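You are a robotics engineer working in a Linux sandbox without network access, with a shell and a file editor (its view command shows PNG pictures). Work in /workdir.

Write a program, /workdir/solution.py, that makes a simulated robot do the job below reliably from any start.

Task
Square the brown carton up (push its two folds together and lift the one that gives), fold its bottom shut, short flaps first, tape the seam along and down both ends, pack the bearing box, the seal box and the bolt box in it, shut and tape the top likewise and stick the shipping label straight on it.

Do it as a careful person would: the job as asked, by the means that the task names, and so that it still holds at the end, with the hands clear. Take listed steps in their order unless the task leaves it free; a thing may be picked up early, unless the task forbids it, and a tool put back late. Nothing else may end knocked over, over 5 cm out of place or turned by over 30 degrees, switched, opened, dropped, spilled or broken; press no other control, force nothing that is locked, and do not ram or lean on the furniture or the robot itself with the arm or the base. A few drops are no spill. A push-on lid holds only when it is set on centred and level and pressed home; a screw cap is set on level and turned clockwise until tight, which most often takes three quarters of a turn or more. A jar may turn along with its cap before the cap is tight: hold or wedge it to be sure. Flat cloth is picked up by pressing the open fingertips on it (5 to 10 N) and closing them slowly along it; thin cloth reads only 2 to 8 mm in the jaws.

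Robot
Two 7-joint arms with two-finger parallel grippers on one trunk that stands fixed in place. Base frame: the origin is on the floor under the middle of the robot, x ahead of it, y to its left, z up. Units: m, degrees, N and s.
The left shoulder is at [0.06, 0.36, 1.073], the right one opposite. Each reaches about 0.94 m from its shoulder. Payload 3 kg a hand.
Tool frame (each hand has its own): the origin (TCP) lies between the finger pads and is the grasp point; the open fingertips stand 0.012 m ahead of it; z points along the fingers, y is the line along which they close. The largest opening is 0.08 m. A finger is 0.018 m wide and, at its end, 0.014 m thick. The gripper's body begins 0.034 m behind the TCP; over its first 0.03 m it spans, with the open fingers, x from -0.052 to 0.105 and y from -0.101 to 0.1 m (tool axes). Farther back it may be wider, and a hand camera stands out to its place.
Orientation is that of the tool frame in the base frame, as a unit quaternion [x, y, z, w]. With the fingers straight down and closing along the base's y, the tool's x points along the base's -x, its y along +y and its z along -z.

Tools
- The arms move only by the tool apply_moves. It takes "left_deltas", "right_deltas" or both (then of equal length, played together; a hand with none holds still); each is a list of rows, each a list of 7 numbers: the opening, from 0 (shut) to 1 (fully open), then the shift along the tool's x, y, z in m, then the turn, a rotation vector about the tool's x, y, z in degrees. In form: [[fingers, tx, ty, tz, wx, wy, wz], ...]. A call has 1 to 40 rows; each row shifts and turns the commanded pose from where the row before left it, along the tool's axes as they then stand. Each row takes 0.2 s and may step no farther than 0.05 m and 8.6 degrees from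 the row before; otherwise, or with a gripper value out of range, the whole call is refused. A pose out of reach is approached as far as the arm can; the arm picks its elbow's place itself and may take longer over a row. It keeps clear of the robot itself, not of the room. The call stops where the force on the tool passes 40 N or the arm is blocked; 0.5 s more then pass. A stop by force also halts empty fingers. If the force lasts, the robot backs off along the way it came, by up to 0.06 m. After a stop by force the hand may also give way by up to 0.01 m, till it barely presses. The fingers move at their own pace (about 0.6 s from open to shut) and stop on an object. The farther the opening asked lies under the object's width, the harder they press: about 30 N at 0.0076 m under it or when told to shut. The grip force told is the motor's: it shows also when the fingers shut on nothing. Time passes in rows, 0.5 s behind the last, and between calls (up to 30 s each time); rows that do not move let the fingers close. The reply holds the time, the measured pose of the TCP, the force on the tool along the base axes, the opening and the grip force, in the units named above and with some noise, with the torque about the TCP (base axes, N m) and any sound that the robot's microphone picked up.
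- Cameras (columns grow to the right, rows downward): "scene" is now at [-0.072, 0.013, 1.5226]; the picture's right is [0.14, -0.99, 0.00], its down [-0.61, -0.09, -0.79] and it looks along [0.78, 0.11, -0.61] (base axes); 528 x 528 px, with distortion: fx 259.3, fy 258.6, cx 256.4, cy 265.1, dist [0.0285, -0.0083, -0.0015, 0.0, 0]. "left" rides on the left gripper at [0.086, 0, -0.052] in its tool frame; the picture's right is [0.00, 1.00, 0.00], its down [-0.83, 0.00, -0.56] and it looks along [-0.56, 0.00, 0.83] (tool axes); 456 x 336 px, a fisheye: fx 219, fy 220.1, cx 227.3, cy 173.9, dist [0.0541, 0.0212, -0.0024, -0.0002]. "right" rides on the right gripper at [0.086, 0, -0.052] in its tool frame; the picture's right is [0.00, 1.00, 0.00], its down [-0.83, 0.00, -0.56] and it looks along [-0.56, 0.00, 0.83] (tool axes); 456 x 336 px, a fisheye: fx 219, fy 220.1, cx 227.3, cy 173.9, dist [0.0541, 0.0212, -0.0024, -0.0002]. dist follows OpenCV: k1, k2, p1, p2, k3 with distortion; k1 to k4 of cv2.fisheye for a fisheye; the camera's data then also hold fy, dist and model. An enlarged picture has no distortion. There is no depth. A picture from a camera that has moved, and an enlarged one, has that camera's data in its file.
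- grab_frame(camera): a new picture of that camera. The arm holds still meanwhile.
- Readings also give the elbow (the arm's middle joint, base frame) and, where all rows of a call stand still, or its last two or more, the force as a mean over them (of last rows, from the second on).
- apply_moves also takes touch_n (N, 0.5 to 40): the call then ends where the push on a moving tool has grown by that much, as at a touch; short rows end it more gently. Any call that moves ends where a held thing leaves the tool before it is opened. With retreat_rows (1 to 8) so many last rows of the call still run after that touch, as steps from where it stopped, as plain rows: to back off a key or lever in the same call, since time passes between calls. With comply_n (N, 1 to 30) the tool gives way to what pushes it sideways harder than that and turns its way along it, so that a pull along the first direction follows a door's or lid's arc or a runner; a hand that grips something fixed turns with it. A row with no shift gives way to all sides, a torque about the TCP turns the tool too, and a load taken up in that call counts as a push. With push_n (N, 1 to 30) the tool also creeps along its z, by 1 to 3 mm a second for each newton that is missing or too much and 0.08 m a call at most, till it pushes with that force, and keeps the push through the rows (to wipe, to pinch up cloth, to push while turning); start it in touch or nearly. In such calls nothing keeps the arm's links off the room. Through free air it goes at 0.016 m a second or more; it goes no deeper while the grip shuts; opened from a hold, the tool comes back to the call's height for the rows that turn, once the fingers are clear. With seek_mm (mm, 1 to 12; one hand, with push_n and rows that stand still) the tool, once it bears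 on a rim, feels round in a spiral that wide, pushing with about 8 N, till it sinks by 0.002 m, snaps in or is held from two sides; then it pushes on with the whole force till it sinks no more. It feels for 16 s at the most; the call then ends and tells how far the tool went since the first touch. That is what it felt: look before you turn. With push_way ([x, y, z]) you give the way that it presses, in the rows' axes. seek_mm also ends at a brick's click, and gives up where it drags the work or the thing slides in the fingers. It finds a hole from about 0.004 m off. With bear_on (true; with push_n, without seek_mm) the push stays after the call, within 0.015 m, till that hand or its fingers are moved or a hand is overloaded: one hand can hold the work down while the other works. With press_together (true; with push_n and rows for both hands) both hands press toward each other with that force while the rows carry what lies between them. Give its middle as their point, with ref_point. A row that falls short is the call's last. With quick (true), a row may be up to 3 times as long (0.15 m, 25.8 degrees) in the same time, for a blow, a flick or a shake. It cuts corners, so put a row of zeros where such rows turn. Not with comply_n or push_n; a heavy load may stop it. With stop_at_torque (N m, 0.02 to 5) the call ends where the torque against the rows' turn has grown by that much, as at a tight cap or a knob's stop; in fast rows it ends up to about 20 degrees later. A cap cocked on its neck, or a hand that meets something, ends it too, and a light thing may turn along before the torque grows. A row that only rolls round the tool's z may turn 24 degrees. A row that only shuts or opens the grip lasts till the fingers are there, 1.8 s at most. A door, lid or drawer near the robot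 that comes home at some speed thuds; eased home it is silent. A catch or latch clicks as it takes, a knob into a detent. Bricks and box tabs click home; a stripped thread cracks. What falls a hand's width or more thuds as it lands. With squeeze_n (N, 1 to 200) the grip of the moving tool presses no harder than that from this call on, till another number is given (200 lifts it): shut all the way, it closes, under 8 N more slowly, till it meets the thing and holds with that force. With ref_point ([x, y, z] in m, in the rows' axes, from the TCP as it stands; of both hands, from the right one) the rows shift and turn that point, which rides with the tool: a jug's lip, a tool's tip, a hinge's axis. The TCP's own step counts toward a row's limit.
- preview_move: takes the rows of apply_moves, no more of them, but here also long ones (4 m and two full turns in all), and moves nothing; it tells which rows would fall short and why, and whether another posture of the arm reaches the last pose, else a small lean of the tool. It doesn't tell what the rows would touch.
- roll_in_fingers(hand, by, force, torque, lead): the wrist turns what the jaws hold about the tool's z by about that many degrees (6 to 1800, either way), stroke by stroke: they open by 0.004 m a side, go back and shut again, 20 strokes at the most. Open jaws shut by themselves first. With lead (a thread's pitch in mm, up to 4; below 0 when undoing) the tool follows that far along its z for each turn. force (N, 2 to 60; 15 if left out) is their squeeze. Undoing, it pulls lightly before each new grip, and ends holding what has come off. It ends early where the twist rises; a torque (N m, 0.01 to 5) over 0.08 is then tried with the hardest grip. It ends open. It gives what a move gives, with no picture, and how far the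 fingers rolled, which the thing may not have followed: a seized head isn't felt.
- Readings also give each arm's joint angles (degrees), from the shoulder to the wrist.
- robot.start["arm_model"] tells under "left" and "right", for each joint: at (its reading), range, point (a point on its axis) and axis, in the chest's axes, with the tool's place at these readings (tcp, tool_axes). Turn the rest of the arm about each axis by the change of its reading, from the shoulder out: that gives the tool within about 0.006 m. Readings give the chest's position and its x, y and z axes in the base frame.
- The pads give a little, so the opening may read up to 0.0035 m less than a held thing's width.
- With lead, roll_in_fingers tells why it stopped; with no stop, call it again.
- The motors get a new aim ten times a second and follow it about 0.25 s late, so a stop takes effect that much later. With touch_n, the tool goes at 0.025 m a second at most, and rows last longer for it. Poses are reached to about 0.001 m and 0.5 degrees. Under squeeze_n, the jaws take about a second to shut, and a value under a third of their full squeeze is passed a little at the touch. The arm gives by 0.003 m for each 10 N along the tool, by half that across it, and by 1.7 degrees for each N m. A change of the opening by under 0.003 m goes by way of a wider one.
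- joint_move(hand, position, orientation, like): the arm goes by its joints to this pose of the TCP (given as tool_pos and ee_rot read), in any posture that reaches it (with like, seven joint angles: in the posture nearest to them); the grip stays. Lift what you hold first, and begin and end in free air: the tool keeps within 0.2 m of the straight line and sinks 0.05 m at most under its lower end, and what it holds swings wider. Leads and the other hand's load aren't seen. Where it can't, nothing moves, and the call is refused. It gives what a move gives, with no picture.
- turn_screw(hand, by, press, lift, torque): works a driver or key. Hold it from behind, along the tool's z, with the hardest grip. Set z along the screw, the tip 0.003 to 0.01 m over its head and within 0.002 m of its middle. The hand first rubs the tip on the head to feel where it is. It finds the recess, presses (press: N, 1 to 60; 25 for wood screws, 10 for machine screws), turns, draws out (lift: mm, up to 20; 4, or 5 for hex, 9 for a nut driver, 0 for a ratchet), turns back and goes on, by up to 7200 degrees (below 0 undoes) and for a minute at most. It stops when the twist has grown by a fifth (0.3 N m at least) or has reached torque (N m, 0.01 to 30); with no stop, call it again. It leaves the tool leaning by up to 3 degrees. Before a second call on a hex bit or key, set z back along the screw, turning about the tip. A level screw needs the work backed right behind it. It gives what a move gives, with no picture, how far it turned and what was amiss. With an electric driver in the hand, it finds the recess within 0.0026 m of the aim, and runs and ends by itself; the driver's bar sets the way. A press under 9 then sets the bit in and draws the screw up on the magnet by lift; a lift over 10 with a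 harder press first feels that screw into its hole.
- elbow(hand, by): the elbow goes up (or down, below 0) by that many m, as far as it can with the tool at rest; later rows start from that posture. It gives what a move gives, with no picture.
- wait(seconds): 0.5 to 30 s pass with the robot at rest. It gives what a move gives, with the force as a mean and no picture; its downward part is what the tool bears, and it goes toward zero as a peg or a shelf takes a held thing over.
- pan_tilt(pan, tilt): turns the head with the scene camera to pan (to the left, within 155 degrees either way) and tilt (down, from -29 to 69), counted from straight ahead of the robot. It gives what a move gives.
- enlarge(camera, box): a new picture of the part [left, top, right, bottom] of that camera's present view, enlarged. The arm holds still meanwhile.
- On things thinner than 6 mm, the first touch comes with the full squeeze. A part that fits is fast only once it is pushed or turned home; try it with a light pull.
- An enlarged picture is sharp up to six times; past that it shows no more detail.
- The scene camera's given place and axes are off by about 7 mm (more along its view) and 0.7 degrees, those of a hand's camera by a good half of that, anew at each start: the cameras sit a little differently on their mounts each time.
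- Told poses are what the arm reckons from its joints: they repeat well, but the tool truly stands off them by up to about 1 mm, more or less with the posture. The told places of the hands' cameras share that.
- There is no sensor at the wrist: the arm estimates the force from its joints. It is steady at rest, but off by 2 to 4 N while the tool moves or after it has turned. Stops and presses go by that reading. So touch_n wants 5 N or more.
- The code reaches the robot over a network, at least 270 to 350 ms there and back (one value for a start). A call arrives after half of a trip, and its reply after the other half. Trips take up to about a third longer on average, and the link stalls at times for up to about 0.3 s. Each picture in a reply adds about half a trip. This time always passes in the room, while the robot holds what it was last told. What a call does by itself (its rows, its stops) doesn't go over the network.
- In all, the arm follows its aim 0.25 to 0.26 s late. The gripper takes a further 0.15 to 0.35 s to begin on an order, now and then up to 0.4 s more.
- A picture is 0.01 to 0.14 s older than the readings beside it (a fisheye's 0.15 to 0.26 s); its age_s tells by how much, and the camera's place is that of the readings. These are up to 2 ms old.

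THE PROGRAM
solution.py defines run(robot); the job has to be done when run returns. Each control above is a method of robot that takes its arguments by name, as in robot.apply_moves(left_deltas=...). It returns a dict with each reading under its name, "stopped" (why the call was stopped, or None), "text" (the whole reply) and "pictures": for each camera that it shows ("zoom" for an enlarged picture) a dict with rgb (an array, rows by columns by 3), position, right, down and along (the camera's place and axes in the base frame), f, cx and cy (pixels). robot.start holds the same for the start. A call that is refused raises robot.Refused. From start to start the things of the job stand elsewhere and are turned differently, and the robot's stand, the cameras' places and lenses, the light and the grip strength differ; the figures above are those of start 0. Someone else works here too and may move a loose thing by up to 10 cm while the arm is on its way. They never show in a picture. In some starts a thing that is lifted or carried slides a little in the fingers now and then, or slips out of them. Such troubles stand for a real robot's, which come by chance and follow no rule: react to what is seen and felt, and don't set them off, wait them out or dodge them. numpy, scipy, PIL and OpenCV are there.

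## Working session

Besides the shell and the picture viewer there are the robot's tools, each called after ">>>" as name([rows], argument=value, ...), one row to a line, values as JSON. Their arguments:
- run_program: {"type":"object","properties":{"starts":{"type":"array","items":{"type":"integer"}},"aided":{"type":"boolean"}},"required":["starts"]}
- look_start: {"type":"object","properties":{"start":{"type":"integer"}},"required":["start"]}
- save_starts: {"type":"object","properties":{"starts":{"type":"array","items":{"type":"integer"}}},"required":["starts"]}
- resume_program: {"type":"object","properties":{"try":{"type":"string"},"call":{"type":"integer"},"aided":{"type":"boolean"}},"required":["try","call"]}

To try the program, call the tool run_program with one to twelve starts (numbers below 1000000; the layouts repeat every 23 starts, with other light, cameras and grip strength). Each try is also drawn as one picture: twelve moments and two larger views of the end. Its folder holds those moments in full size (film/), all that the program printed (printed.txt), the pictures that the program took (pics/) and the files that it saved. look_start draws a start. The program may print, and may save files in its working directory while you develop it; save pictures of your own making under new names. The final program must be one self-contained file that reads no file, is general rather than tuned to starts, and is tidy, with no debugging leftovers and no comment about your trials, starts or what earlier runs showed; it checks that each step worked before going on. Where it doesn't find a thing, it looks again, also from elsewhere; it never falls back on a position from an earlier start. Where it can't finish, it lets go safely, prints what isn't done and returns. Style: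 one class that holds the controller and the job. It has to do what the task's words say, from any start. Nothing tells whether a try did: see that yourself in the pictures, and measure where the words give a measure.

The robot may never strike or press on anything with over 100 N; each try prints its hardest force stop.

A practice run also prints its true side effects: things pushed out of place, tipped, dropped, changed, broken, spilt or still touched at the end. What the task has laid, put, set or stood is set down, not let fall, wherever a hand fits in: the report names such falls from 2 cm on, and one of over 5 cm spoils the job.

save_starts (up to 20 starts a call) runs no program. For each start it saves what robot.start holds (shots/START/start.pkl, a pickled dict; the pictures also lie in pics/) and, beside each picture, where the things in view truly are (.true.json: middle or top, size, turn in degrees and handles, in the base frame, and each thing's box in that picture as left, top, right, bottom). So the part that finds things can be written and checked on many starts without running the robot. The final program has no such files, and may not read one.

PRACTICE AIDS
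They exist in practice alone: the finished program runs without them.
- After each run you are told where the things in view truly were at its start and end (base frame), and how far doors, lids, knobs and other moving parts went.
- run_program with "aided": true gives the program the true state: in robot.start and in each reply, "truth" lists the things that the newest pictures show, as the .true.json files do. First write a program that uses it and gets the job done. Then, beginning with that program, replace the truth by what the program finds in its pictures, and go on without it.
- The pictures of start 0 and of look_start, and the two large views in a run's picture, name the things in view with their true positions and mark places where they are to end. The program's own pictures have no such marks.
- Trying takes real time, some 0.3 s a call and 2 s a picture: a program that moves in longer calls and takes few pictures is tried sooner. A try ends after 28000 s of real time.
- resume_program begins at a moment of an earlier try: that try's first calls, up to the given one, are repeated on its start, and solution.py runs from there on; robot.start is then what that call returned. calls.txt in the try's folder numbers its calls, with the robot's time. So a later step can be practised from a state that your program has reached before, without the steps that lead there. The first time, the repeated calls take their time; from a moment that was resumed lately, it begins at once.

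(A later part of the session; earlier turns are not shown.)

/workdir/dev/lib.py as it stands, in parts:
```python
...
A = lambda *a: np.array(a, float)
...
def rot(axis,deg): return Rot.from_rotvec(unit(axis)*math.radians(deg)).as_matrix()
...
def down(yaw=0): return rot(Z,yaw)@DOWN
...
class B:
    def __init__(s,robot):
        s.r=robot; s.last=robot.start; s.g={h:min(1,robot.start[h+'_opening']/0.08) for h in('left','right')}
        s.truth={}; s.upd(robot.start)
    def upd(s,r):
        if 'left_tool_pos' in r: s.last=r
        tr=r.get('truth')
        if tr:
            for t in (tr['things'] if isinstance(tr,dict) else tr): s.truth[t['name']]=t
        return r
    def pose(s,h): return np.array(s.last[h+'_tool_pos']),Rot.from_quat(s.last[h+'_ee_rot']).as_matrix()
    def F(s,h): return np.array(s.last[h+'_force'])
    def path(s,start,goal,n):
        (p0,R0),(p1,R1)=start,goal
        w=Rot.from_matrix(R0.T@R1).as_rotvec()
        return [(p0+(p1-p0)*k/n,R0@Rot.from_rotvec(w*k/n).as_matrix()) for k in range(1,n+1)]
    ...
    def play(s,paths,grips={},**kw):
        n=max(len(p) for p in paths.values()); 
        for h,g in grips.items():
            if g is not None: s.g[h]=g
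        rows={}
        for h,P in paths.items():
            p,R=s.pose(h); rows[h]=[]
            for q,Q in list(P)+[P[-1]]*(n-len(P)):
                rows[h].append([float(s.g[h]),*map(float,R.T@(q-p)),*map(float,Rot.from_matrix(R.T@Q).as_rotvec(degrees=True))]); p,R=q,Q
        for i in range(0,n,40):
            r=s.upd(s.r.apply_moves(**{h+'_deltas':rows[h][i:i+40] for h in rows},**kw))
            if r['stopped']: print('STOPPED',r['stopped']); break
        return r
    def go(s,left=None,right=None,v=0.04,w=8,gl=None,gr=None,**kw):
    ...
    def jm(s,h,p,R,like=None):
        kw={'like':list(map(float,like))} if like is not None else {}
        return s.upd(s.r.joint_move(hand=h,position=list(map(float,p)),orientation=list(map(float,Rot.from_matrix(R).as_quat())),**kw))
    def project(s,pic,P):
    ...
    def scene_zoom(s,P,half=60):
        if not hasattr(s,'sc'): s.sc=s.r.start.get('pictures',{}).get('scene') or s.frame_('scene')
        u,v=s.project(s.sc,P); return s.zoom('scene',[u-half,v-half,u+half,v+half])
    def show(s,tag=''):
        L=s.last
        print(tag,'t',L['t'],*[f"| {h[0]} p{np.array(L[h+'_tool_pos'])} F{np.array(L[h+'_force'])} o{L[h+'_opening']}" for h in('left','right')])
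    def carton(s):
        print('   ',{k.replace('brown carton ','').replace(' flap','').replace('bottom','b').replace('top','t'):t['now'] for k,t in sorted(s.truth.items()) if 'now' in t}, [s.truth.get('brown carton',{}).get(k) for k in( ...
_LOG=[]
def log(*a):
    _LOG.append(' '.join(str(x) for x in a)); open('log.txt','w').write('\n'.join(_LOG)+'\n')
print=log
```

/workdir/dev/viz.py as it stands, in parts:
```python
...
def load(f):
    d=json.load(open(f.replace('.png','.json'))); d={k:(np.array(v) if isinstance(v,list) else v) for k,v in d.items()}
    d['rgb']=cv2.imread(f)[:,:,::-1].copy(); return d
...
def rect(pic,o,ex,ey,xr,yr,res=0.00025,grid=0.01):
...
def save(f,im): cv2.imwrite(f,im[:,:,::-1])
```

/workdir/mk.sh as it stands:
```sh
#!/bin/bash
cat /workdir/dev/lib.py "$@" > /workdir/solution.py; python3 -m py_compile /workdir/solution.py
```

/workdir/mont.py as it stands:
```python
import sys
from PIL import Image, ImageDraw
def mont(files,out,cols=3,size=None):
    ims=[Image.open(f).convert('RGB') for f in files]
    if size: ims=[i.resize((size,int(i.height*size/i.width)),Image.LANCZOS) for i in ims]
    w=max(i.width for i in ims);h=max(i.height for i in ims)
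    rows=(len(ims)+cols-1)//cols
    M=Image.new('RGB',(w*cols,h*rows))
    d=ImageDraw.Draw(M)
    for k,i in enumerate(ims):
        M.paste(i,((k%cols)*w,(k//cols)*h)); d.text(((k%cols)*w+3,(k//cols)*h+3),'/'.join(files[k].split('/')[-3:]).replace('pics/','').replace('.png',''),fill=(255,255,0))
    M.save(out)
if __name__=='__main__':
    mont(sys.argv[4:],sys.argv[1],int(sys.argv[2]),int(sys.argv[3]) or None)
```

>>> run_program(starts=[8], aided=true)

```text
start 8: the program ran to its end; ended at 43 s after 23 calls; force stops 2, the hardest at 42 N; side effects: none; picture: runs/007_start8/film.png
truly, at the start (base frame, m): brown carton middle [0.73, 0.06, 0.742], turned -90.0 degrees; bearing box middle [0.65, 0.34, 0.752], turned -93.0 degrees; brown carton inside top [0.685, 0.06, 0.818], turned -90.0 degrees; seal box middle [0.66, 0.24, 0.75], turned -86.0 degrees; bolt box middle [0.91, 0.175, 0.757], turned -93.0 degrees; shipping label middle [0.815, 0.335, 0.815], turned -90.0 degrees; brown carton back bottom flap middle [0.641, -0.09, 0.751], turned to 0.0 degrees (shut 90.0, open 0.0); brown carton back wall middle [0.73, -0.09, 0.751], turned to 178.0 degrees (shut 90.0, open 0.0); brown carton front bottom flap middle [0.641, 0.06, 0.742], turned to 0.0 degrees (shut 90.0, open 0.0); brown carton left bottom flap middle [0.645, 0.09, 0.748], turned to 0.0 degrees (shut 90.0, open 0.0); brown carton left wall middle [0.73, 0.09, 0.748], turned to 2.0 degrees (shut 90.0, open 0.0); brown carton back top flap middle [0.819, -0.09, 0.751], turned to 0.0 degrees (shut 90.0, open 0.0); label feeder middle [0.841, 0.335, 0.777], turned -90.0 degrees; blue tape gun middle [0.754, -0.356, 0.769], turned 10.0 degrees; brown carton front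 top flap middle [0.819, 0.06, 0.742], turned to 0.0 degrees (shut 90.0, open 0.0); brown carton left top flap middle [0.815, 0.09, 0.748], turned to 0.0 degrees (shut 90.0, open 0.0)
truly, at the end (base frame, m): brown carton middle [0.731, 0.084, 0.742], turned -90.0 degrees; bearing box middle [0.65, 0.34, 0.752], turned -93.0 degrees; brown carton inside top [0.687, 0.084, 0.818], turned -90.0 degrees; seal box middle [0.66, 0.24, 0.75], turned -86.0 degrees; bolt box middle [0.91, 0.175, 0.757], turned -93.0 degrees; shipping label middle [0.815, 0.335, 0.815], turned -90.0 degrees; brown carton left wall middle [0.731, 0.114, 0.748], turned to 2.0 degrees (shut 90.0, open 0.0); brown carton left bottom flap middle [0.647, 0.114, 0.749], turned to -0.6 degrees (shut 90.0, open 0.0); brown carton left top flap middle [0.816, 0.113, 0.748], turned to 0.2 degrees (shut 90.0, open 0.0); brown carton front bottom flap middle [0.643, 0.084, 0.742], turned to 0.5 degrees (shut 90.0, open 0.0); brown carton front top flap middle [0.82, 0.083, 0.742], turned to 0.1 degrees (shut 90.0, open 0.0); blue tape gun middle [0.754, -0.356, 0.769], turned 10.0 degrees; brown carton right wall middle [0.73, -0.097, 0.744], turned to 2.0 degrees (shut 90.0, open 0.0); label feeder middle [0.841, 0.335, 0.777], turned -90.0 degrees; brown carton right top flap middle [0.815, -0.097, 0.744], turned to 0.1 degrees (shut 90.0, open 0.0); brown carton back wall middle [0.731, -0.066, 0.751], turned to 178.0 degrees (shut 90.0, open 0.0)
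truly, parts that move: brown carton back bottom flap turns from 90 (shut) to 0 (open) degrees: 0 at the start, 0 to 0.5 on the way, 0.5 at the end; brown carton back wall turns from 90 (shut) to 0 (open) degrees: 178 at the start, 178 to 178 on the way, 178 at the end; brown carton front bottom flap turns from 90 (shut) to 0 (open) degrees: 0 at the start, 0 to 0.5 on the way, 0.5 at the end; brown carton left bottom flap turns from 90 (shut) to 0 (open) degrees: 0 at the start, -0.6 to 0 on the way, -0.6 at the end; brown carton left wall turns from 90 (shut) to 0 (open) degrees: 2 at the start, 2 to 2 on the way, 2 at the end; brown carton back top flap turns from 90 (shut) to 0 (open) degrees: 0 at the start, 0 to 0.3 on the way, 0.3 at the end; brown carton front top flap turns from 90 (shut) to 0 (open) degrees: 0 at the start, 0 to 0.1 on the way, 0.1 at the end; brown carton left top flap turns from 90 (shut) to 0 (open) degrees: 0 at the start, 0 to 0.2 on the way, 0.2 at the end
```

```bash
cd /workdir; cat > last.sh <<'EOF'
#!/bin/bash
ls -d /workdir/runs/*/ | sort -V | tail -${1:-1} | head -1
EOF
chmod +x last.sh; cd $(./last.sh); ls; cat log.txt; python3 ../../mont.py /tmp/m.png 2 0 pics/*zoom.png
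```

```text
calls.txt
film
film.png
log.txt
pics
printed.txt
solution.py
[0.4503 0.0503 1.0803] [-0.297, 0.643, 0.64, 0.299] [51.8, -0.2, -20.7, 139.5, 114.7, 70.1, -103.7]
[0.4501 0.0507 1.0798] [-0.664, 0.238, 0.242, 0.666] [49.1, 0.2, -18.2, 139.4, 114.4, 71.0, -194.0]
STOPPED stopped in row 5 (left hand): the force on the tool passed its limit at 40 N (the readings are from after the stop); the commanded pose is now the measured one
 t 20.3 | l p[0.7296 0.1909 0.7542] F[-0.2 -5.1  1.6] o0.0479 | r p[ 0.73   -0.216   0.7534] F[3.3 2.5 5.1] o0.0481
 t 22.2 | l p[0.7294 0.1765 0.7558] F[ 0.7 -4.   2.4] o0.0481 | r p[ 0.7301 -0.2075  0.7552] F[3.4 2.8 5.2] o0.0481
    {'back b': 0.0, 'back t': 0.0, 'back wall': 178.0, 'front b': 0.0, 'front t': 0.0, 'left b': 0.0, 'left t': 0.0, 'left wall': 2.0, 'right b': -0.0} [[0.73, 0.06, 0.742], -90.0, 0]
 t 23.7 | l p[0.7295 0.177  0.756 ] F[ 0.3 -3.6  2. ] o0.0481 | r p[ 0.7297 -0.2034  0.7541] F[3.9 0.8 5.7] o0.0481
    {'back b': 0.0, 'back t': 0.0, 'back wall': 178.0, 'front b': 0.0, 'front t': 0.0, 'left b': 0.0, 'left t': 0.0, 'left wall': 2.0, 'right b': -0.0} [[0.73, 0.061, 0.742], -90.0, 0]
 t 25.1 | l p[0.7297 0.1779 0.7561] F[ 0.4 -1.7  1.9] o0.0481 | r p[ 0.7301 -0.2019  0.7542] F[ 3.9 -2.4  6.2] o0.0481
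    {'back b': 0.0, 'back t': 0.0, 'back wall': 178.0, 'front b': 0.0, 'front t': 0.0, 'left b': 0.0, 'left t': 0.0, 'left wall': 2.0, 'right b': -0.0} [[0.73, 0.062, 0.742], -90.0, 0]
 t 26.3 | l p[0.73   0.1792 0.7561] F[0.4 0.9 2.8] o0.0481 | r p[ 0.7302 -0.2006  0.755 ] F[ 3.3 -4.1  4.6] o0.0481
    {'back b': 0.0, 'back t': 0.0, 'back wall': 178.0, 'front b': 0.0, 'front t': 0.0, 'left b': 0.0, 'left t': 0.0, 'left wall': 2.0, 'right b': -0.0} [[0.73, 0.063, 0.742], -90.0, 0]
 t 27.6 | l p[0.7302 0.1805 0.7563] F[-0.2  3.4  2.3] o0.0481 | r p[ 0.7298 -0.1992  0.7605] F[ 4.  -5.2  4.5] o0.0481
    {'back b': 0.0, 'back t': 0.0, 'back wall': 178.0, 'front b': 0.0, 'front t': 0.0, 'left b': 0.0, 'left t': 0.0, 'left wall': 2.0, 'right b': -0.0} [[0.73, 0.064, 0.744], -90.0, 1]
 t 29.1 | l p[0.7303 0.1809 0.7561] F[-0.5  4.3  2. ] o0.0481 | r p[ 0.7298 -0.1979  0.7752] F[ 4.6 -5.8  4.4] o0.0481
    {'back b': 0.0, 'back t': 0.0, 'back wall': 178.0, 'front b': 0.0, 'front t': 0.0, 'left b': 0.0, 'left t': 0.0, 'left wall': 2.0, 'right b': -0.0} [[0.73, 0.065, 0.748], -90.0, 3]
 t 31.1 | l p[0.731  0.184  0.7562] F[-1.4  9.6  3.6] o0.0481 | r p[ 0.7301 -0.1925  0.8001] F[  4.1 -10.    6. ] o0.0481
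    {'back b': 0.0, 'back t': 0.0, 'back wall': 178.0, 'front b': 0.0, 'front t': 0.0, 'left b': 0.0, 'left t': 0.0, 'left wall': 2.0, 'right b': -0.0} [[0.731, 0.068, 0.755], -90.0, 7]
 t 33.2 | l p[0.7314 0.1884 0.7561] F[ 0.1 16.   2.4] o0.0481 | r p[ 0.7321 -0.1838  0.825 ] F[  2.2 -19.9   9. ] o0.0481
    {'back b': 0.0, 'back t': 0.0, 'back wall': 178.0, 'front b': 0.0, 'front t': 0.0, 'left b': 0.0, 'left t': 0.0, 'left wall': 2.0, 'right b': -0.0} [[0.732, 0.074, 0.762], -90.0, 11]
STOPPED stopped in row 9 (right hand): the force on the tool passed its limit at 42 N (the readings are from after the stop); the commanded pose is now the measured one
 t 36.1 | l p[0.7327 0.1988 0.7557] F[-0.9 -1.   0.4] o0.0481 | r p[ 0.7323 -0.1667  0.8567] F[3.4 1.5 6. ] o0.0481
    {'back b': 0.0, 'back t': 0.0, 'back wall': 178.0, 'front b': 0.0, 'front t': -0.0, 'left b': 0.0, 'left t': 0.0, 'left wall': 2.0, 'right b': -0.0} [[0.733, 0.086, 0.771], -90.0, 16]
 t 38.5 | l p[0.7297 0.1886 0.7999] F[ 0.4 -3.2  1.6] o0.0481 | r p[ 0.7325 -0.1658  0.8569] F[3.3 2.2 6.3] o0.0481
    {'back b': 0.5, 'back t': 0.3, 'back wall': 178.0, 'front b': 0.5, 'front t': 0.1, 'left b': -0.6, 'left t': 0.2, 'left wall': 2.0, 'right b': -0.1} [[0.731, 0.084, 0.742], -90.0, 0]
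 t 41.8 | l p[0.73   0.1887 0.8   ] F[ 0.5 -3.5  1.5] o0.0481 | r p[ 0.7325 -0.2266  0.8571] F[3.1 3.6 4.9] o0.0481
    {'back b': 0.5, 'back t': 0.3, 'back wall': 178.0, 'front b': 0.5, 'front t': 0.1, 'left b': -0.6, 'left t': 0.2, 'left wall': 2.0, 'right b': -0.1} [[0.731, 0.084, 0.742], -90.0, 0]
```

View /tmp/m.png

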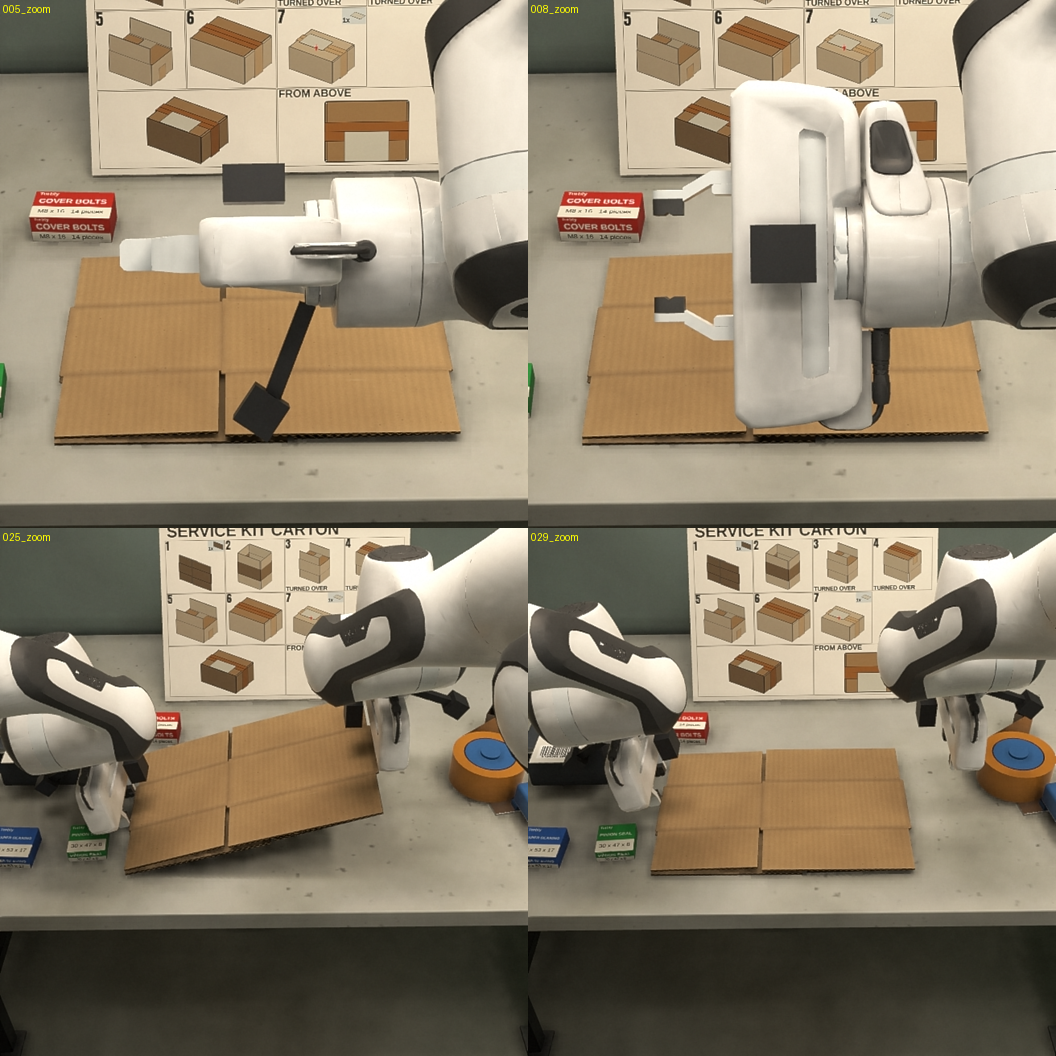

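```bash
cd /workdir; python3 - <<'EOF'
import sys; sys.path.insert(0,'dev')
from viz import *
out=[]
pic=load('runs/007_start8/pics/005_zoom.png'); R=Rot.from_quat([-0.297, 0.643, 0.64, 0.299]).as_matrix(); p=np.array([0.4503,0.0503,1.0803])
a=rect(pic,p,-R[:,2],-R[:,0],(-0.03,0.23),(-0.12,0.12),0.0004)
pic=load('runs/007_start8/pics/008_zoom.png'); R=Rot.from_quat([-0.664, 0.238, 0.242, 0.666]).as_matrix(); p=np.array([0.4501,0.0507,1.0798])
b=rect(pic,p,-R[:,2],-R[:,1],(-0.03,0.23),(-0.12,0.12),0.0004)
save('/tmp/m.png',np.hstack([a,b]))
EOF
python3 - <<'EOF'
import re
s=open('/workdir/dev/lib.py').read()
s=s.replace("s.truth={}; s.upd(robot.start)","s.truth={}; s.upd(robot.start); s.cmd={h:s.meas(h) for h in('left','right')}")
s=s.replace("    def pose(s,h): return","    def pose(s,h): return s.cmd[h]\n    def meas(s,h): return")
s=s.replace("""            if r['stopped']: print('STOPPED',r['stopped']); break
""","""            for h,P in paths.items(): s.cmd[h]=P[min(len(P),i+40)-1]
            if r['stopped']:
                print('STOPPED',r['stopped']); s.cmd={h:s.meas(h) for h in s.cmd}; break
""")
s=s.replace("        return s.upd(s.r.joint_move(hand=h,position=list(map(float,p)),orientation=list(map(float,Rot.from_matrix(R).as_quat())),**kw))",
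"        r=s.upd(s.r.joint_move(hand=h,position=list(map(float,p)),orientation=list(map(float,Rot.from_matrix(R).as_quat())),**kw)); s.cmd[h]=s.meas(h); return r")
s=s.replace("""print(tag,'t',L['t'],*[f"| {h[0]} p{np.array(L[h+'_tool_pos'])} F{np.array(L[h+'_force'])} o{L[h+'_opening']}" for h in('left','right')])""",
"""print(tag,'t',L['t'],*[f"| {h[0]} p{np.array(L[h+'_tool_pos'])} e{np.round((np.array(L[h+'_tool_pos'])-s.cmd[h][0])*1000,1)} F{np.array(L[h+'_force'])} o{L[h+'_opening']}" for h in hs])""").replace("def show(s,tag=''):","def show(s,tag='',hs=('left','right')):")
s=s[:s.index("    def carton(s):")]+'''    def carton(s):
        T=s.truth; g=lambda n:T.get('brown carton '+n,{}).get('now')
        print('    walls',g('left wall'),g('right wall'),'bot LRFB',[g(f'{w} bottom flap') for w in('left','right','front','back')],'top',[g(f'{w} top flap') for w in('left','right','front','back')],[T.get('brown carton',{}).get(k) for k in('centre','yaw','tilt')])
'''+s[s.index("_LOG=[]"):]
open('/workdir/dev/lib.py','w').write(s)
EOF
cat > dev/e3.py <<'EOF'
def run(robot):
    b=B(robot)
    x=0.73; yA=0.165; yB=-0.045
    RL=down(-90); RR=down(90)
    b.go(right=(A(x,-0.215,0.85),RR),left=(A(x,0.185,0.85),RL),gl=0.6,gr=0.6)
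    b.go(right=A(x,-0.215,0.765),left=A(x,0.185,0.765),v=0.02); b.show()
    b.go(right=A(x,-0.215,0.7535),left=A(x,0.185,0.7535),v=0.003); b.show()
    for d in(0,0.003,0.006,0.009,0.012,0.015,0.018,0.021):
        b.go(right=A(x,-0.204+d,0.7535),left=A(x,0.174-d,0.7535),v=0.002); b.show(); b.carton()
        if b.last['stopped']: break
    b.scene_zoom(A(x,-0.015,0.78),80)
EOF
./mk.sh dev/e3.py
```

```text
(no output)
```

>>> run_program(starts=[8], aided=true)

```text
start 8: the program ran to its end; ended at 18 s after 12 calls; force stops 0; side effects: pk carton is still touched; pk carton right is still touched; pk carton back is still touched; pk carton left is still touched; picture: runs/008_start8/film.png
truly, at the start (base frame, m): brown carton middle [0.73, 0.06, 0.742], turned -90.0 degrees; bearing box middle [0.65, 0.34, 0.752], turned -93.0 degrees; brown carton inside top [0.685, 0.06, 0.818], turned -90.0 degrees; seal box middle [0.66, 0.24, 0.75], turned -86.0 degrees; bolt box middle [0.91, 0.175, 0.757], turned -93.0 degrees; shipping label middle [0.815, 0.335, 0.815], turned -90.0 degrees; brown carton back bottom flap middle [0.641, -0.09, 0.751], turned to 0.0 degrees (shut 90.0, open 0.0); brown carton back wall middle [0.73, -0.09, 0.751], turned to 178.0 degrees (shut 90.0, open 0.0); brown carton front bottom flap middle [0.641, 0.06, 0.742], turned to 0.0 degrees (shut 90.0, open 0.0); brown carton left bottom flap middle [0.645, 0.09, 0.748], turned to 0.0 degrees (shut 90.0, open 0.0); brown carton left wall middle [0.73, 0.09, 0.748], turned to 2.0 degrees (shut 90.0, open 0.0); brown carton back top flap middle [0.819, -0.09, 0.751], turned to 0.0 degrees (shut 90.0, open 0.0); label feeder middle [0.841, 0.335, 0.777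], turned -90.0 degrees; blue tape gun middle [0.754, -0.356, 0.769], turned 10.0 degrees; brown carton front top flap middle [0.819, 0.06, 0.742], turned to 0.0 degrees (shut 90.0, open 0.0); brown carton left top flap middle [0.815, 0.09, 0.748], turned to 0.0 degrees (shut 90.0, open 0.0)
truly, at the end (base frame, m): brown carton middle [0.733, 0.06, 0.742], turned -90.0 degrees; bearing box middle [0.65, 0.34, 0.752], turned -93.0 degrees; brown carton inside top [0.688, 0.06, 0.818], turned -90.0 degrees; seal box middle [0.66, 0.24, 0.75], turned -86.0 degrees; bolt box middle [0.91, 0.175, 0.757], turned -93.0 degrees; shipping label middle [0.815, 0.335, 0.815], turned -90.0 degrees; brown carton left wall middle [0.733, 0.09, 0.748], turned to 2.0 degrees (shut 90.0, open 0.0); brown carton right wall middle [0.732, -0.12, 0.744], turned to 2.0 degrees (shut 90.0, open 0.0); brown carton back wall middle [0.732, -0.09, 0.751], turned to 178.0 degrees (shut 90.0, open 0.0); brown carton left top flap middle [0.818, 0.09, 0.748], turned to 0.0 degrees (shut 90.0, open 0.0); brown carton right bottom flap middle [0.648, -0.12, 0.744], turned to -0.0 degrees (shut 90.0, open 0.0); brown carton left bottom flap middle [0.648, 0.09, 0.748], turned to 0.0 degrees (shut 90.0, open 0.0); brown carton right top flap middle [0.817, -0.12, 0.744], turned to -0.0 degrees (shut 90.0, open 0.0); brown carton back bottom flap middle [0.644, -0.09, 0.751], turned to 0.0 degrees (shut 90.0, open 0.0); brown carton front top flap middle [0.821, 0.06, 0.742], turned to 0.0 degrees (shut 90.0, open 0.0); brown carton front bottom flap middle [0.644, 0.06, 0.742], turned to 0.0 degrees (shut 90.0, open 0.0)
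truly, parts that move: brown carton back bottom flap turns from 90 (shut) to 0 (open) degrees: 0 at the start, 0 to 0 on the way, 0 at the end; brown carton back wall turns from 90 (shut) to 0 (open) degrees: 178 at the start, 178 to 178 on the way, 178 at the end; brown carton front bottom flap turns from 90 (shut) to 0 (open) degrees: 0 at the start, 0 to 0 on the way, 0 at the end; brown carton left bottom flap turns from 90 (shut) to 0 (open) degrees: 0 at the start, 0 to 0 on the way, 0 at the end; brown carton left wall turns from 90 (shut) to 0 (open) degrees: 2 at the start, 2 to 2 on the way, 2 at the end; brown carton back top flap turns from 90 (shut) to 0 (open) degrees: 0 at the start, 0 to 0 on the way, 0 at the end; brown carton front top flap turns from 90 (shut) to 0 (open) degrees: 0 at the start, 0 to 0 on the way, 0 at the end; brown carton left top flap turns from 90 (shut) to 0 (open) degrees: 0 at the start, 0 to 0 on the way, 0 at the end
```

```bash
cd /workdir; cd $(./last.sh); cat log.txt
```

```text
 t 5.0 | l p[0.7294 0.1847 0.765 ] e[-0.6 -0.3  0. ] F[-0.6 -4.4  1.7] o0.0481 | r p[ 0.7297 -0.2156  0.7657] e[-0.3 -0.6  0.7] F[3.2 2.7 6.3] o0.0481
 t 6.6 | l p[0.7294 0.185  0.7531] e[-0.6  0.  -0.4] F[ 1.2 -4.4  0.3] o0.0481 | r p[ 0.7295 -0.2157  0.7526] e[-0.5 -0.7 -0.9] F[3.1 2.4 5.9] o0.0481
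 t 8.7 | l p[0.7303 0.1738 0.7532] e[ 0.3 -0.2 -0.3] F[-0.7 -3.9  2. ] o0.0481 | r p[ 0.7294 -0.2047  0.7528] e[-0.6 -0.7 -0.7] F[3.6 2.6 6. ] o0.0481
    walls 2.0 None bot LRFB [0.0, None, 0.0, 0.0] top [0.0, None, 0.0, 0.0] [[0.73, 0.06, 0.742], -90.0, 0]
 t 10.0 | l p[0.73   0.1733 0.753 ] e[ 0.   2.3 -0.5] F[ 0.1 -0.1  1.7] o0.0481 | r p[ 0.7304 -0.204   0.753 ] e[ 0.4 -3.  -0.5] F[ 3.  -1.   6.5] o0.0481
    walls 2.0 None bot LRFB [0.0, None, 0.0, 0.0] top [0.0, None, 0.0, 0.0] [[0.73, 0.06, 0.742], -90.0, 0]
 t 11.2 | l p[0.7303 0.1731 0.753 ] e[ 0.3  5.1 -0.5] F[-0.2  5.5  2.1] o0.0481 | r p[ 0.7305 -0.204   0.7531] e[ 0.5 -6.  -0.4] F[ 2.6 -5.7  6.8] o0.0481
    walls 2.0 None bot LRFB [0.0, None, 0.0, 0.0] top [0.0, None, 0.0, 0.0] [[0.731, 0.06, 0.742], -90.0, 0]
 t 12.5 | l p[0.7309 0.173  0.753 ] e[ 0.9  8.  -0.5] F[ 0.2 11.3  2.1] o0.0481 | r p[ 0.7307 -0.2041  0.7531] e[ 0.7 -9.1 -0.4] F[  2.7 -11.    6.5] o0.0481
    walls 2.0 None bot LRFB [0.0, None, 0.0, 0.0] top [0.0, None, 0.0, 0.0] [[0.731, 0.06, 0.742], -90.0, 0]
 t 13.8 | l p[0.7315 0.1731 0.7531] e[ 1.5 11.1 -0.4] F[ 0.6 15.8  2.8] o0.0481 | r p[ 0.7312 -0.2042  0.7532] e[  1.2 -12.2  -0.3] F[  2.6 -16.1   6.7] o0.0481
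    walls 2.0 None bot LRFB [0.0, None, 0.0, 0.0] top [0.0, None, 0.0, 0.0] [[0.732, 0.06, 0.742], -90.0, 0]
 t 15.0 | l p[0.7316 0.173  0.7531] e[ 1.6 14.  -0.4] F[ 1.1 20.1  2.7] o0.0481 | r p[ 0.7316 -0.2041  0.7532] e[  1.6 -15.1  -0.3] F[  2.6 -20.9   7.2] o0.0481
    walls 2.0 None bot LRFB [0.0, None, 0.0, 0.0] top [0.0, None, 0.0, 0.0] [[0.732, 0.06, 0.742], -90.0, 0]
 t 16.3 | l p[0.7323 0.173  0.7532] e[ 2.3 17.  -0.3] F[-0.7 24.8  3. ] o0.0481 | r p[ 0.7315 -0.2039  0.7531] e[  1.5 -17.9  -0.4] F[  2.6 -26.6   7.7] o0.0481
    walls 2.0 None bot LRFB [0.0, None, 0.0, 0.0] top [0.0, None, 0.0, 0.0] [[0.732, 0.06, 0.742], -90.0, 0]
 t 17.6 | l p[0.7325 0.1729 0.7532] e[ 2.5 19.9 -0.3] F[-0.7 30.   3.1] o0.0481 | r p[ 0.7316 -0.2039  0.7532] e[  1.6 -20.9  -0.3] F[  2.6 -32.1   8.5] o0.0481
    walls 2.0 None bot LRFB [0.0, None, 0.0, 0.0] top [0.0, None, 0.0, 0.0] [[0.733, 0.06, 0.742], -90.0, 0]
```

View /tmp/m.png

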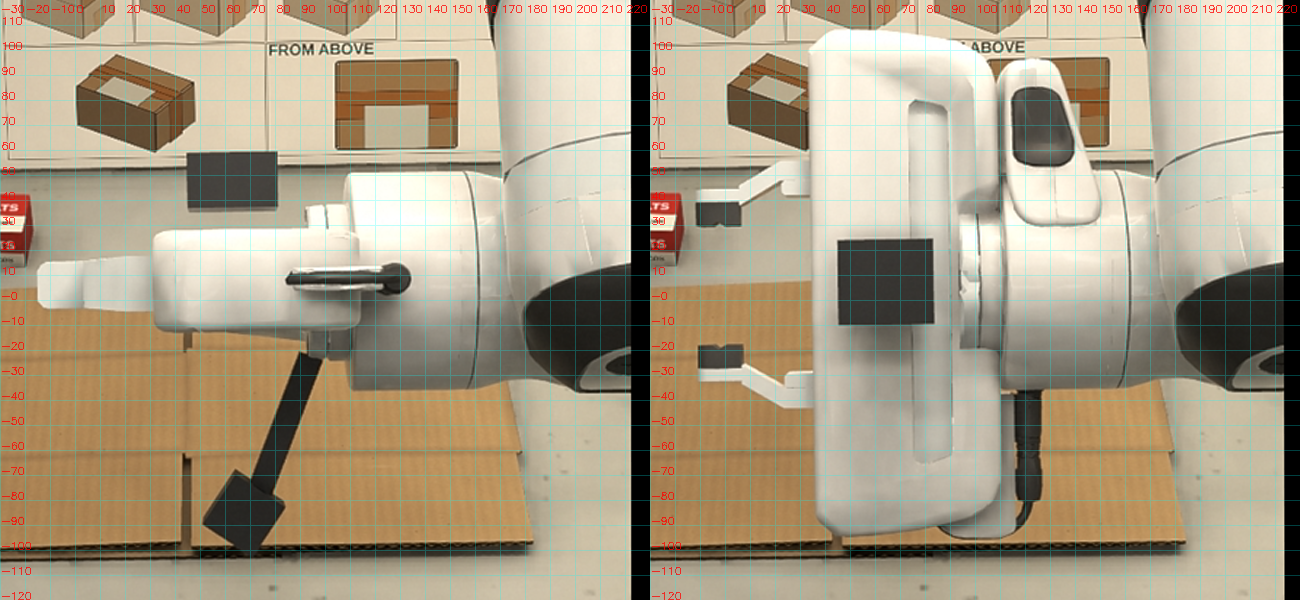

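```bash
cd /workdir
cat > dev/e3.py <<'EOF'
def run(robot):
    b=B(robot)
    x=0.73; yA=0.165; yB=-0.045
    def trial(name,tl,tr,zl,zr,lift,d=0.016):
        print('==',name)
        c=b.truth['brown carton']['centre']; x=c[0]; yA=c[1]+0.105-0.0005; yC=yA-0.359
        RL=rot(X,-tl)@down(-90); RR=rot(X,tr)@down(90)
        # inner lower edge of fingertips
        eL=RL@A(-0.009,0,0.012); eR=RR@A(-0.009,0,0.012)
        def low(R): return min((R@A(s*0.009,0,0.012))[2] for s in(-1,1))
        pL=A(x,yA-eL[1],zl-low(RL)); pR=A(x,yC-eR[1],zr-low(RR))
        b.go(right=(pR+A(0,-0.01,0.04),RR),left=(pL+A(0,0.01,0.04),RL),gl=0.6,gr=0.6,v=0.03)
        b.go(right=pR+A(0,-0.006,0.005),left=pL+A(0,0.006,0.005),v=0.01)
        b.go(right=[pR+A(0,-0.005,0),pR+A(0,d,0)],left=[pL+A(0,0.005,0),pL+A(0,-d,0)],v=0.003); b.show(); b.carton()
        for h in(0.005,0.012,0.025,0.045):
            s=0.36-math.sqrt(0.36**2-h*h)
            if lift=='A': b.go(left=pL+A(0,-d-s,h*1.1),right=pR+A(0,d,-h*0.1),v=0.003)
            else: b.go(right=pR+A(0,d+s,h*1.1),left=pL+A(0,-d,-h*0.1),v=0.003)
            b.show(); b.carton()
            if b.truth['brown carton left wall']['now']>3: b.scene_zoom(A(x,-0.015,0.78),80); return True
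        b.go(right=[pR+A(0,d,0),pR+A(0,-0.01,0),pR+A(0,-0.01,0.04)],left=[pL+A(0,-d,0),pL+A(0,0.01,0),pL+A(0,0.01,0.04)],v=0.008)
    b.go(right=(A(x,-0.215,0.85),down(90)),left=(A(x,0.185,0.85),down(-90)),gl=0.6,gr=0.6)
    for t in (('liftA',0,0,0.741,0.741,'A'),('liftC',0,0,0.741,0.741,'C'),('liftC top only',10,0,0.741,0.749,'C'),('liftA top only',10,0,0.741,0.749,'A')):
        if trial(*t): break
EOF
./mk.sh dev/e3.py
```

```text
(no output)
```

>>> run_program(starts=[8], aided=true)

```text
start 8: the program ran to its end; ended at 12 s after 7 calls; force stops 0; side effects: pk carton is still touched; pk carton right is still touched; pk carton back is still touched; pk carton left is still touched; picture: runs/009_start8/film.png
truly, at the start (base frame, m): brown carton middle [0.73, 0.06, 0.742], turned -90.0 degrees; bearing box middle [0.65, 0.34, 0.752], turned -93.0 degrees; brown carton inside top [0.685, 0.06, 0.818], turned -90.0 degrees; seal box middle [0.66, 0.24, 0.75], turned -86.0 degrees; bolt box middle [0.91, 0.175, 0.757], turned -93.0 degrees; shipping label middle [0.815, 0.335, 0.815], turned -90.0 degrees; brown carton back bottom flap middle [0.641, -0.09, 0.751], turned to 0.0 degrees (shut 90.0, open 0.0); brown carton back wall middle [0.73, -0.09, 0.751], turned to 178.0 degrees (shut 90.0, open 0.0); brown carton front bottom flap middle [0.641, 0.06, 0.742], turned to 0.0 degrees (shut 90.0, open 0.0); brown carton left bottom flap middle [0.645, 0.09, 0.748], turned to 0.0 degrees (shut 90.0, open 0.0); brown carton left wall middle [0.73, 0.09, 0.748], turned to 2.0 degrees (shut 90.0, open 0.0); brown carton back top flap middle [0.819, -0.09, 0.751], turned to 0.0 degrees (shut 90.0, open 0.0); label feeder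 middle [0.841, 0.335, 0.777], turned -90.0 degrees; blue tape gun middle [0.754, -0.356, 0.769], turned 10.0 degrees; brown carton front top flap middle [0.819, 0.06, 0.742], turned to 0.0 degrees (shut 90.0, open 0.0); brown carton left top flap middle [0.815, 0.09, 0.748], turned to 0.0 degrees (shut 90.0, open 0.0)
truly, at the end (base frame, m): brown carton middle [0.732, 0.06, 0.747], turned -90.0 degrees; bearing box middle [0.65, 0.34, 0.752], turned -93.0 degrees; brown carton inside top [0.687, 0.055, 0.824], turned -90.0 degrees; seal box middle [0.66, 0.24, 0.75], turned -86.0 degrees; bolt box middle [0.91, 0.175, 0.757], turned -93.0 degrees; shipping label middle [0.815, 0.335, 0.815], turned -90.0 degrees; brown carton left wall middle [0.732, 0.09, 0.76], turned to 5.0 degrees (shut 90.0, open 0.0); brown carton right wall middle [0.732, -0.12, 0.744], turned to 5.0 degrees (shut 90.0, open 0.0); brown carton back wall middle [0.732, -0.09, 0.756], turned to 175.0 degrees (shut 90.0, open 0.0); brown carton right bottom flap middle [0.647, -0.12, 0.744], turned to -0.0 degrees (shut 90.0, open 0.0); brown carton left top flap middle [0.817, 0.09, 0.76], turned to 0.0 degrees (shut 90.0, open 0.0); brown carton left bottom flap middle [0.647, 0.089, 0.76], turned to 0.0 degrees (shut 90.0, open 0.0); brown carton right top flap middle [0.817, -0.12, 0.744], turned to -0.0 degrees (shut 90.0, open 0.0); brown carton back bottom flap middle [0.643, -0.091, 0.756], turned to 0.0 degrees (shut 90.0, open 0.0); brown carton front top flap middle [0.821, 0.06, 0.747], turned to 0.0 degrees (shut 90.0, open 0.0); brown carton back top flap middle [0.821, -0.09, 0.756], turned to 0.0 degrees (shut 90.0, open 0.0)
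truly, parts that move: brown carton back bottom flap turns from 90 (shut) to 0 (open) degrees: 0 at the start, 0 to 0 on the way, 0 at the end; brown carton back wall turns from 90 (shut) to 0 (open) degrees: 178 at the start, 175 to 178 on the way, 175 at the end; brown carton front bottom flap turns from 90 (shut) to 0 (open) degrees: 0 at the start, 0 to 0 on the way, 0 at the end; brown carton left bottom flap turns from 90 (shut) to 0 (open) degrees: 0 at the start, 0 to 0 on the way, 0 at the end; brown carton left wall turns from 90 (shut) to 0 (open) degrees: 2 at the start, 2 to 5 on the way, 5 at the end; brown carton back top flap turns from 90 (shut) to 0 (open) degrees: 0 at the start, 0 to 0 on the way, 0 at the end; brown carton front top flap turns from 90 (shut) to 0 (open) degrees: 0 at the start, 0 to 0 on the way, 0 at the end; brown carton left top flap turns from 90 (shut) to 0 (open) degrees: 0 at the start, 0 to 0 on the way, 0 at the end
```

```bash
cd /workdir; cd $(./last.sh); cat log.txt | sed 's/bot LRFB.*top [^]]*\]//; s/ o0.04[0-9]*//g'
```

```text
== liftA
 t 8.8 | l p[0.7323 0.1728 0.7525] e[ 2.3 15.3 -0.5] F[-0.6 23.1  4.4] | r p[ 0.7317 -0.2039  0.7526] e[  1.7 -16.4  -0.4] F[  3.5 -24.5   7.6]
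    walls 2.0 None  [[0.732, 0.06, 0.742], -90.0, 0]
 t 10.2 | l p[0.7318 0.1729 0.7563] e[ 1.8 15.4 -2.2] F[ 0.4 22.9  1.4] | r p[ 0.7317 -0.2038  0.7524] e[  1.7 -16.3  -0.1] F[  2.6 -24.8   8.2]
    walls 2.9 None  [[0.732, 0.06, 0.744], -90.0, 1]
 t 11.6 | l p[0.732  0.1728 0.7641] e[ 2.  15.5 -2.1] F[ 0.6 25.   0.3] | r p[ 0.7317 -0.2038  0.7523] e[  1.7 -16.3   0.5] F[  1.2 -24.8   9.9]
    walls 5.0 None  [[0.732, 0.06, 0.747], -90.0, 3]
```

```bash
cd /workdir
cat > dev/e4.py <<'EOF'
L,W=0.21,0.15
def sq_pose(a,x,yA,pre):
    ar=math.radians(a)
    t=np.interp(a,[15,90,110],[0,45,55]); h=np.interp(a,[40,90,110],[0,0.028,0.045])
    RR=rot(X,t)@down(90); RL=down(-90)
    yC=yA-L*math.cos(ar)-W-0.0036*math.sin(ar)
    n=A(0,-math.sin(ar),math.cos(ar)); dirw=A(0,math.cos(ar),math.sin(ar))
    C=A(x,yC,0.7436)+n*0.0036*np.interp(a,[2,40],[0,1])+dirw*h
    low=min((RR@A(s*0.009,0,0.012))[2] for s in(-1,1))
    e=RR@A(-0.009,0,0.012)
    pR=A(x,C[1]-e[1]+pre,0.741+h*math.sin(ar)-low)
    pL=A(x,yA+0.009-pre,0.753+max(0,L*math.sin(ar)-0.0073)-np.interp(a,[5,40],[0,0.012]))
    return (pL,RL),(pR,RR)
def run(robot):
    b=B(robot)
    x=0.73; yA=0.164
    b.go(right=(A(x,-0.215,0.85),down(90)),left=(A(x,0.185,0.85),down(-90)),gl=0.6,gr=0.6)
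    l,r=sq_pose(2,x,yA,-0.006)
    b.go(left=l[0]+A(0,0,0.01),right=r[0]+A(0,0,0.01),v=0.02); b.go(left=l,right=r,v=0.003)
    pre=lambda a:np.interp(a,[2,5,9,15,25],[0.016,0.014,0.007,0.003,0])
    l,r=sq_pose(2,x,yA,0.016); b.go(left=l,right=r,v=0.004)
    a0=2
    for a1 in(5,9,15,25,40,60,90):
        P=[sq_pose(a,x,yA,pre(a)) for a in np.linspace(a0,a1,max(4,int((a1-a0)/2.5)))[1:]]
        b.play({'left':[p[0] for p in P],'right':[p[1] for p in P]}); b.show(a1); b.carton(); a0=a1
        if a1 in(40,90): b.scene_zoom(A(x,0.05,0.82),80)
    for a1 in(80,70,60,50,40):
        P=[sq_pose(a,x,yA,pre(a)) for a in np.linspace(a0,a1,5)[1:]]
        b.play({'left':[p[0] for p in P],'right':[p[1] for p in P]}); b.show(a1); b.carton(); a0=a1
    b.scene_zoom(A(x,0.05,0.82),80)
    b.upd(robot.wait(seconds=10)); b.carton()
EOF
./mk.sh dev/e4.py
cat > lg.sh <<'EOF'
#!/bin/bash
cd $(/workdir/last.sh $2); cat log.txt | cut -c1-${1:-220}; tail -5 printed.txt | grep -i -B3 -A3 error
EOF
chmod +x lg.sh
```

```text
(no output)
```

>>> run_program(starts=[8], aided=true)

```text
start 8: the program ran to its end; ended at 43 s after 20 calls; force stops 0; side effects: pk carton is still touched; pk carton right is still touched; pk carton back is still touched; pk carton left is still touched; picture: runs/010_start8/film.png
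truly, at the start (base frame, m): brown carton middle [0.73, 0.06, 0.742], turned -90.0 degrees; bearing box middle [0.65, 0.34, 0.752], turned -93.0 degrees; brown carton inside top [0.685, 0.06, 0.818], turned -90.0 degrees; seal box middle [0.66, 0.24, 0.75], turned -86.0 degrees; bolt box middle [0.91, 0.175, 0.757], turned -93.0 degrees; shipping label middle [0.815, 0.335, 0.815], turned -90.0 degrees; brown carton back bottom flap middle [0.641, -0.09, 0.751], turned to 0.0 degrees (shut 90.0, open 0.0); brown carton back wall middle [0.73, -0.09, 0.751], turned to 178.0 degrees (shut 90.0, open 0.0); brown carton front bottom flap middle [0.641, 0.06, 0.742], turned to 0.0 degrees (shut 90.0, open 0.0); brown carton left bottom flap middle [0.645, 0.09, 0.748], turned to 0.0 degrees (shut 90.0, open 0.0); brown carton left wall middle [0.73, 0.09, 0.748], turned to 2.0 degrees (shut 90.0, open 0.0); brown carton back top flap middle [0.819, -0.09, 0.751], turned to 0.0 degrees (shut 90.0, open 0.0); label feeder middle [0.841, 0.335, 0.777], turned -90.0 degrees; blue tape gun middle [0.754, -0.356, 0.769], turned 10.0 degrees; brown carton front top flap middle [0.819, 0.06, 0.742], turned to 0.0 degrees (shut 90.0, open 0.0); brown carton left top flap middle [0.815, 0.09, 0.748], turned to 0.0 degrees (shut 90.0, open 0.0)
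truly, at the end (base frame, m): brown carton middle [0.733, 0.081, 0.8], turned -89.0 degrees; bearing box middle [0.65, 0.34, 0.752], turned -93.0 degrees; brown carton inside top [0.689, 0.039, 0.864], turned -89.0 degrees; seal box middle [0.66, 0.24, 0.75], turned -86.0 degrees; bolt box middle [0.91, 0.175, 0.757], turned -93.0 degrees; shipping label middle [0.815, 0.335, 0.815], turned -90.0 degrees; brown carton left wall middle [0.733, 0.094, 0.868], turned to 38.8 degrees (shut 90.0, open 0.0); brown carton right wall middle [0.734, -0.082, 0.749], turned to 38.8 degrees (shut 90.0, open 0.0); brown carton back wall middle [0.734, -0.07, 0.817], turned to 141.2 degrees (shut 90.0, open 0.0); brown carton right bottom flap middle [0.65, -0.083, 0.749], turned to 0.0 degrees (shut 90.0, open 0.0); brown carton left bottom flap middle [0.648, 0.093, 0.868], turned to 0.0 degrees (shut 90.0, open 0.0); brown carton left top flap middle [0.818, 0.094, 0.868], turned to 0.0 degrees (shut 90.0, open 0.0); brown carton right top flap middle [0.819, -0.081, 0.749], turned to 0.1 degrees (shut 90.0, open 0.0); brown carton back bottom flap middle [0.646, -0.071, 0.817], turned to 0.0 degrees (shut 90.0, open 0.0); brown carton front bottom flap middle [0.644, 0.081, 0.8], turned to 0.0 degrees (shut 90.0, open 0.0); brown carton back top flap middle [0.823, -0.069, 0.817], turned to 0.0 degrees (shut 90.0, open 0.0)
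truly, parts that move: brown carton back bottom flap turns from 90 (shut) to 0 (open) degrees: 0 at the start, 0 to 0 on the way, 0 at the end; brown carton back wall turns from 90 (shut) to 0 (open) degrees: 178 at the start, 78.3 to 178 on the way, 141.2 at the end; brown carton front bottom flap turns from 90 (shut) to 0 (open) degrees: 0 at the start, 0 to 0 on the way, 0 at the end; brown carton left bottom flap turns from 90 (shut) to 0 (open) degrees: 0 at the start, 0 to 0 on the way, 0 at the end; brown carton left wall turns from 90 (shut) to 0 (open) degrees: 2 at the start, 2 to 101.7 on the way, 38.8 at the end; brown carton back top flap turns from 90 (shut) to 0 (open) degrees: 0 at the start, 0 to 0 on the way, 0 at the end; brown carton front top flap turns from 90 (shut) to 0 (open) degrees: 0 at the start, 0 to 0 on the way, 0 at the end; brown carton left top flap turns from 90 (shut) to 0 (open) degrees: 0 at the start, 0 to 0 on the way, 0 at the end
```

```bash
cd /workdir; ./lg.sh | sed 's/bot LRFB.*top [^]]*\]//; s/ o0.04[0-9]*//g; s/p\[[^]]*\]//g'; cd $(./last.sh); python3 ../../mont.py /tmp/m.png 3 0 pics/*zoom.png
```

```text
5 t 10.2 | l  e[ 1.3 13.1 -1.8] F[ 0.4 18.8  2.3] | r  e[  1.4 -14.3  -0.7] F[  2.2 -21.3   8.8]
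    walls 4.3 None  [[0.731, 0.059, 0.746], -90.0, 3]
9 t 11.7 | l  e[ 0.9  6.3 -0.9] F[1.  9.9 0.5] | r  e[ 1.3 -7.7 -0.5] F[  2.  -10.3   6.9]
    walls 8.2 None  [[0.731, 0.06, 0.754], -90.0, 6]
15 t 13.2 | l  e[ 0.   3.4 -0.4] F[0.  3.3 1.5] | r  e[ 0.2 -5.6 -0.7] F[ 2.5 -6.7  6.6]
    walls 8.2 None  [[0.73, 0.061, 0.768], -90.0, 10]
25 t 14.7 | l  e[0.8 3.6 0.2] F[-0.7  6.5  2.3] | r  e[ 0.  -5.6 -0.9] F[ 2.9 -5.7  4.3]
    walls 8.2 None  [[0.731, 0.066, 0.79], -90.0, 14]
40 t 16.5 | l  e[0.7 3.4 1.3] F[-0.7  4.1  3.6] | r  e[ 0.5 -5.4 -0.6] F[ 2.8 -5.   4.6]
    walls 37.1 None  [[0.731, 0.08, 0.8], -90.0, 34]
60 t 19.4 | l  e[2.3 4.7 7.2] F[-1.1  6.8 12.6] | r  e[  2.  -11.5   0.6] F[  3.6 -15.    6.1]
    walls 62.5 62.5  [[0.732, 0.107, 0.826], -90.0, 53]
90 t 22.4 | l  e[2.1 3.9 7.5] F[ 1.   5.6 14.6] | r  e[  5.7 -13.8   8.2] F[  1.7 -20.3  18.5]
    walls 101.7 101.7  [[0.733, 0.134, 0.84], -89.0, 70]
80 t 24.6 | l  e[ 3.1  2.8 11.3] F[ 0.9  4.6 19.9] | r  e[ 0.1 -1.5  0.1] F[4.  0.6 5.1]
    walls 94.2 94.2  [[0.733, 0.133, 0.841], -90.0, 70]
70 t 26.4 | l  e[ 2.8  4.3 14.4] F[-1.2  8.5 26.9] | r  e[-0.6 -0.4 -0.8] F[2.9 5.  3.7]
    walls 79.5 79.5  [[0.733, 0.126, 0.838], -90.0, 66]
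60 t 28.1 | l  e[ 3.4  6.3 11.7] F[-1.3 10.5 20.2] | r  e[-0.7 -1.1 -0.4] F[2.6 2.  4.7]
    walls 65.9 65.9  [[0.734, 0.112, 0.828], -90.0, 55]
50 t 29.8 | l  e[2.7 6.2 7.2] F[ 0.9  8.8 11.4] | r  e[ 0.4 -2.4  0.1] F[ 4.9 -1.1  5.2]
    walls 52.3 52.3  [[0.734, 0.097, 0.815], -89.0, 44]
40 t 31.5 | l  e[1.4 4.  3.1] F[0.3 5.1 7.6] | r  e[-0.1 -2.3 -0.4] F[3.7 0.  4.1]
    walls 38.7 38.7  [[0.733, 0.082, 0.8], -89.0, 34]
    walls 38.8 38.8  [[0.733, 0.081, 0.8], -89.0, 33]
```

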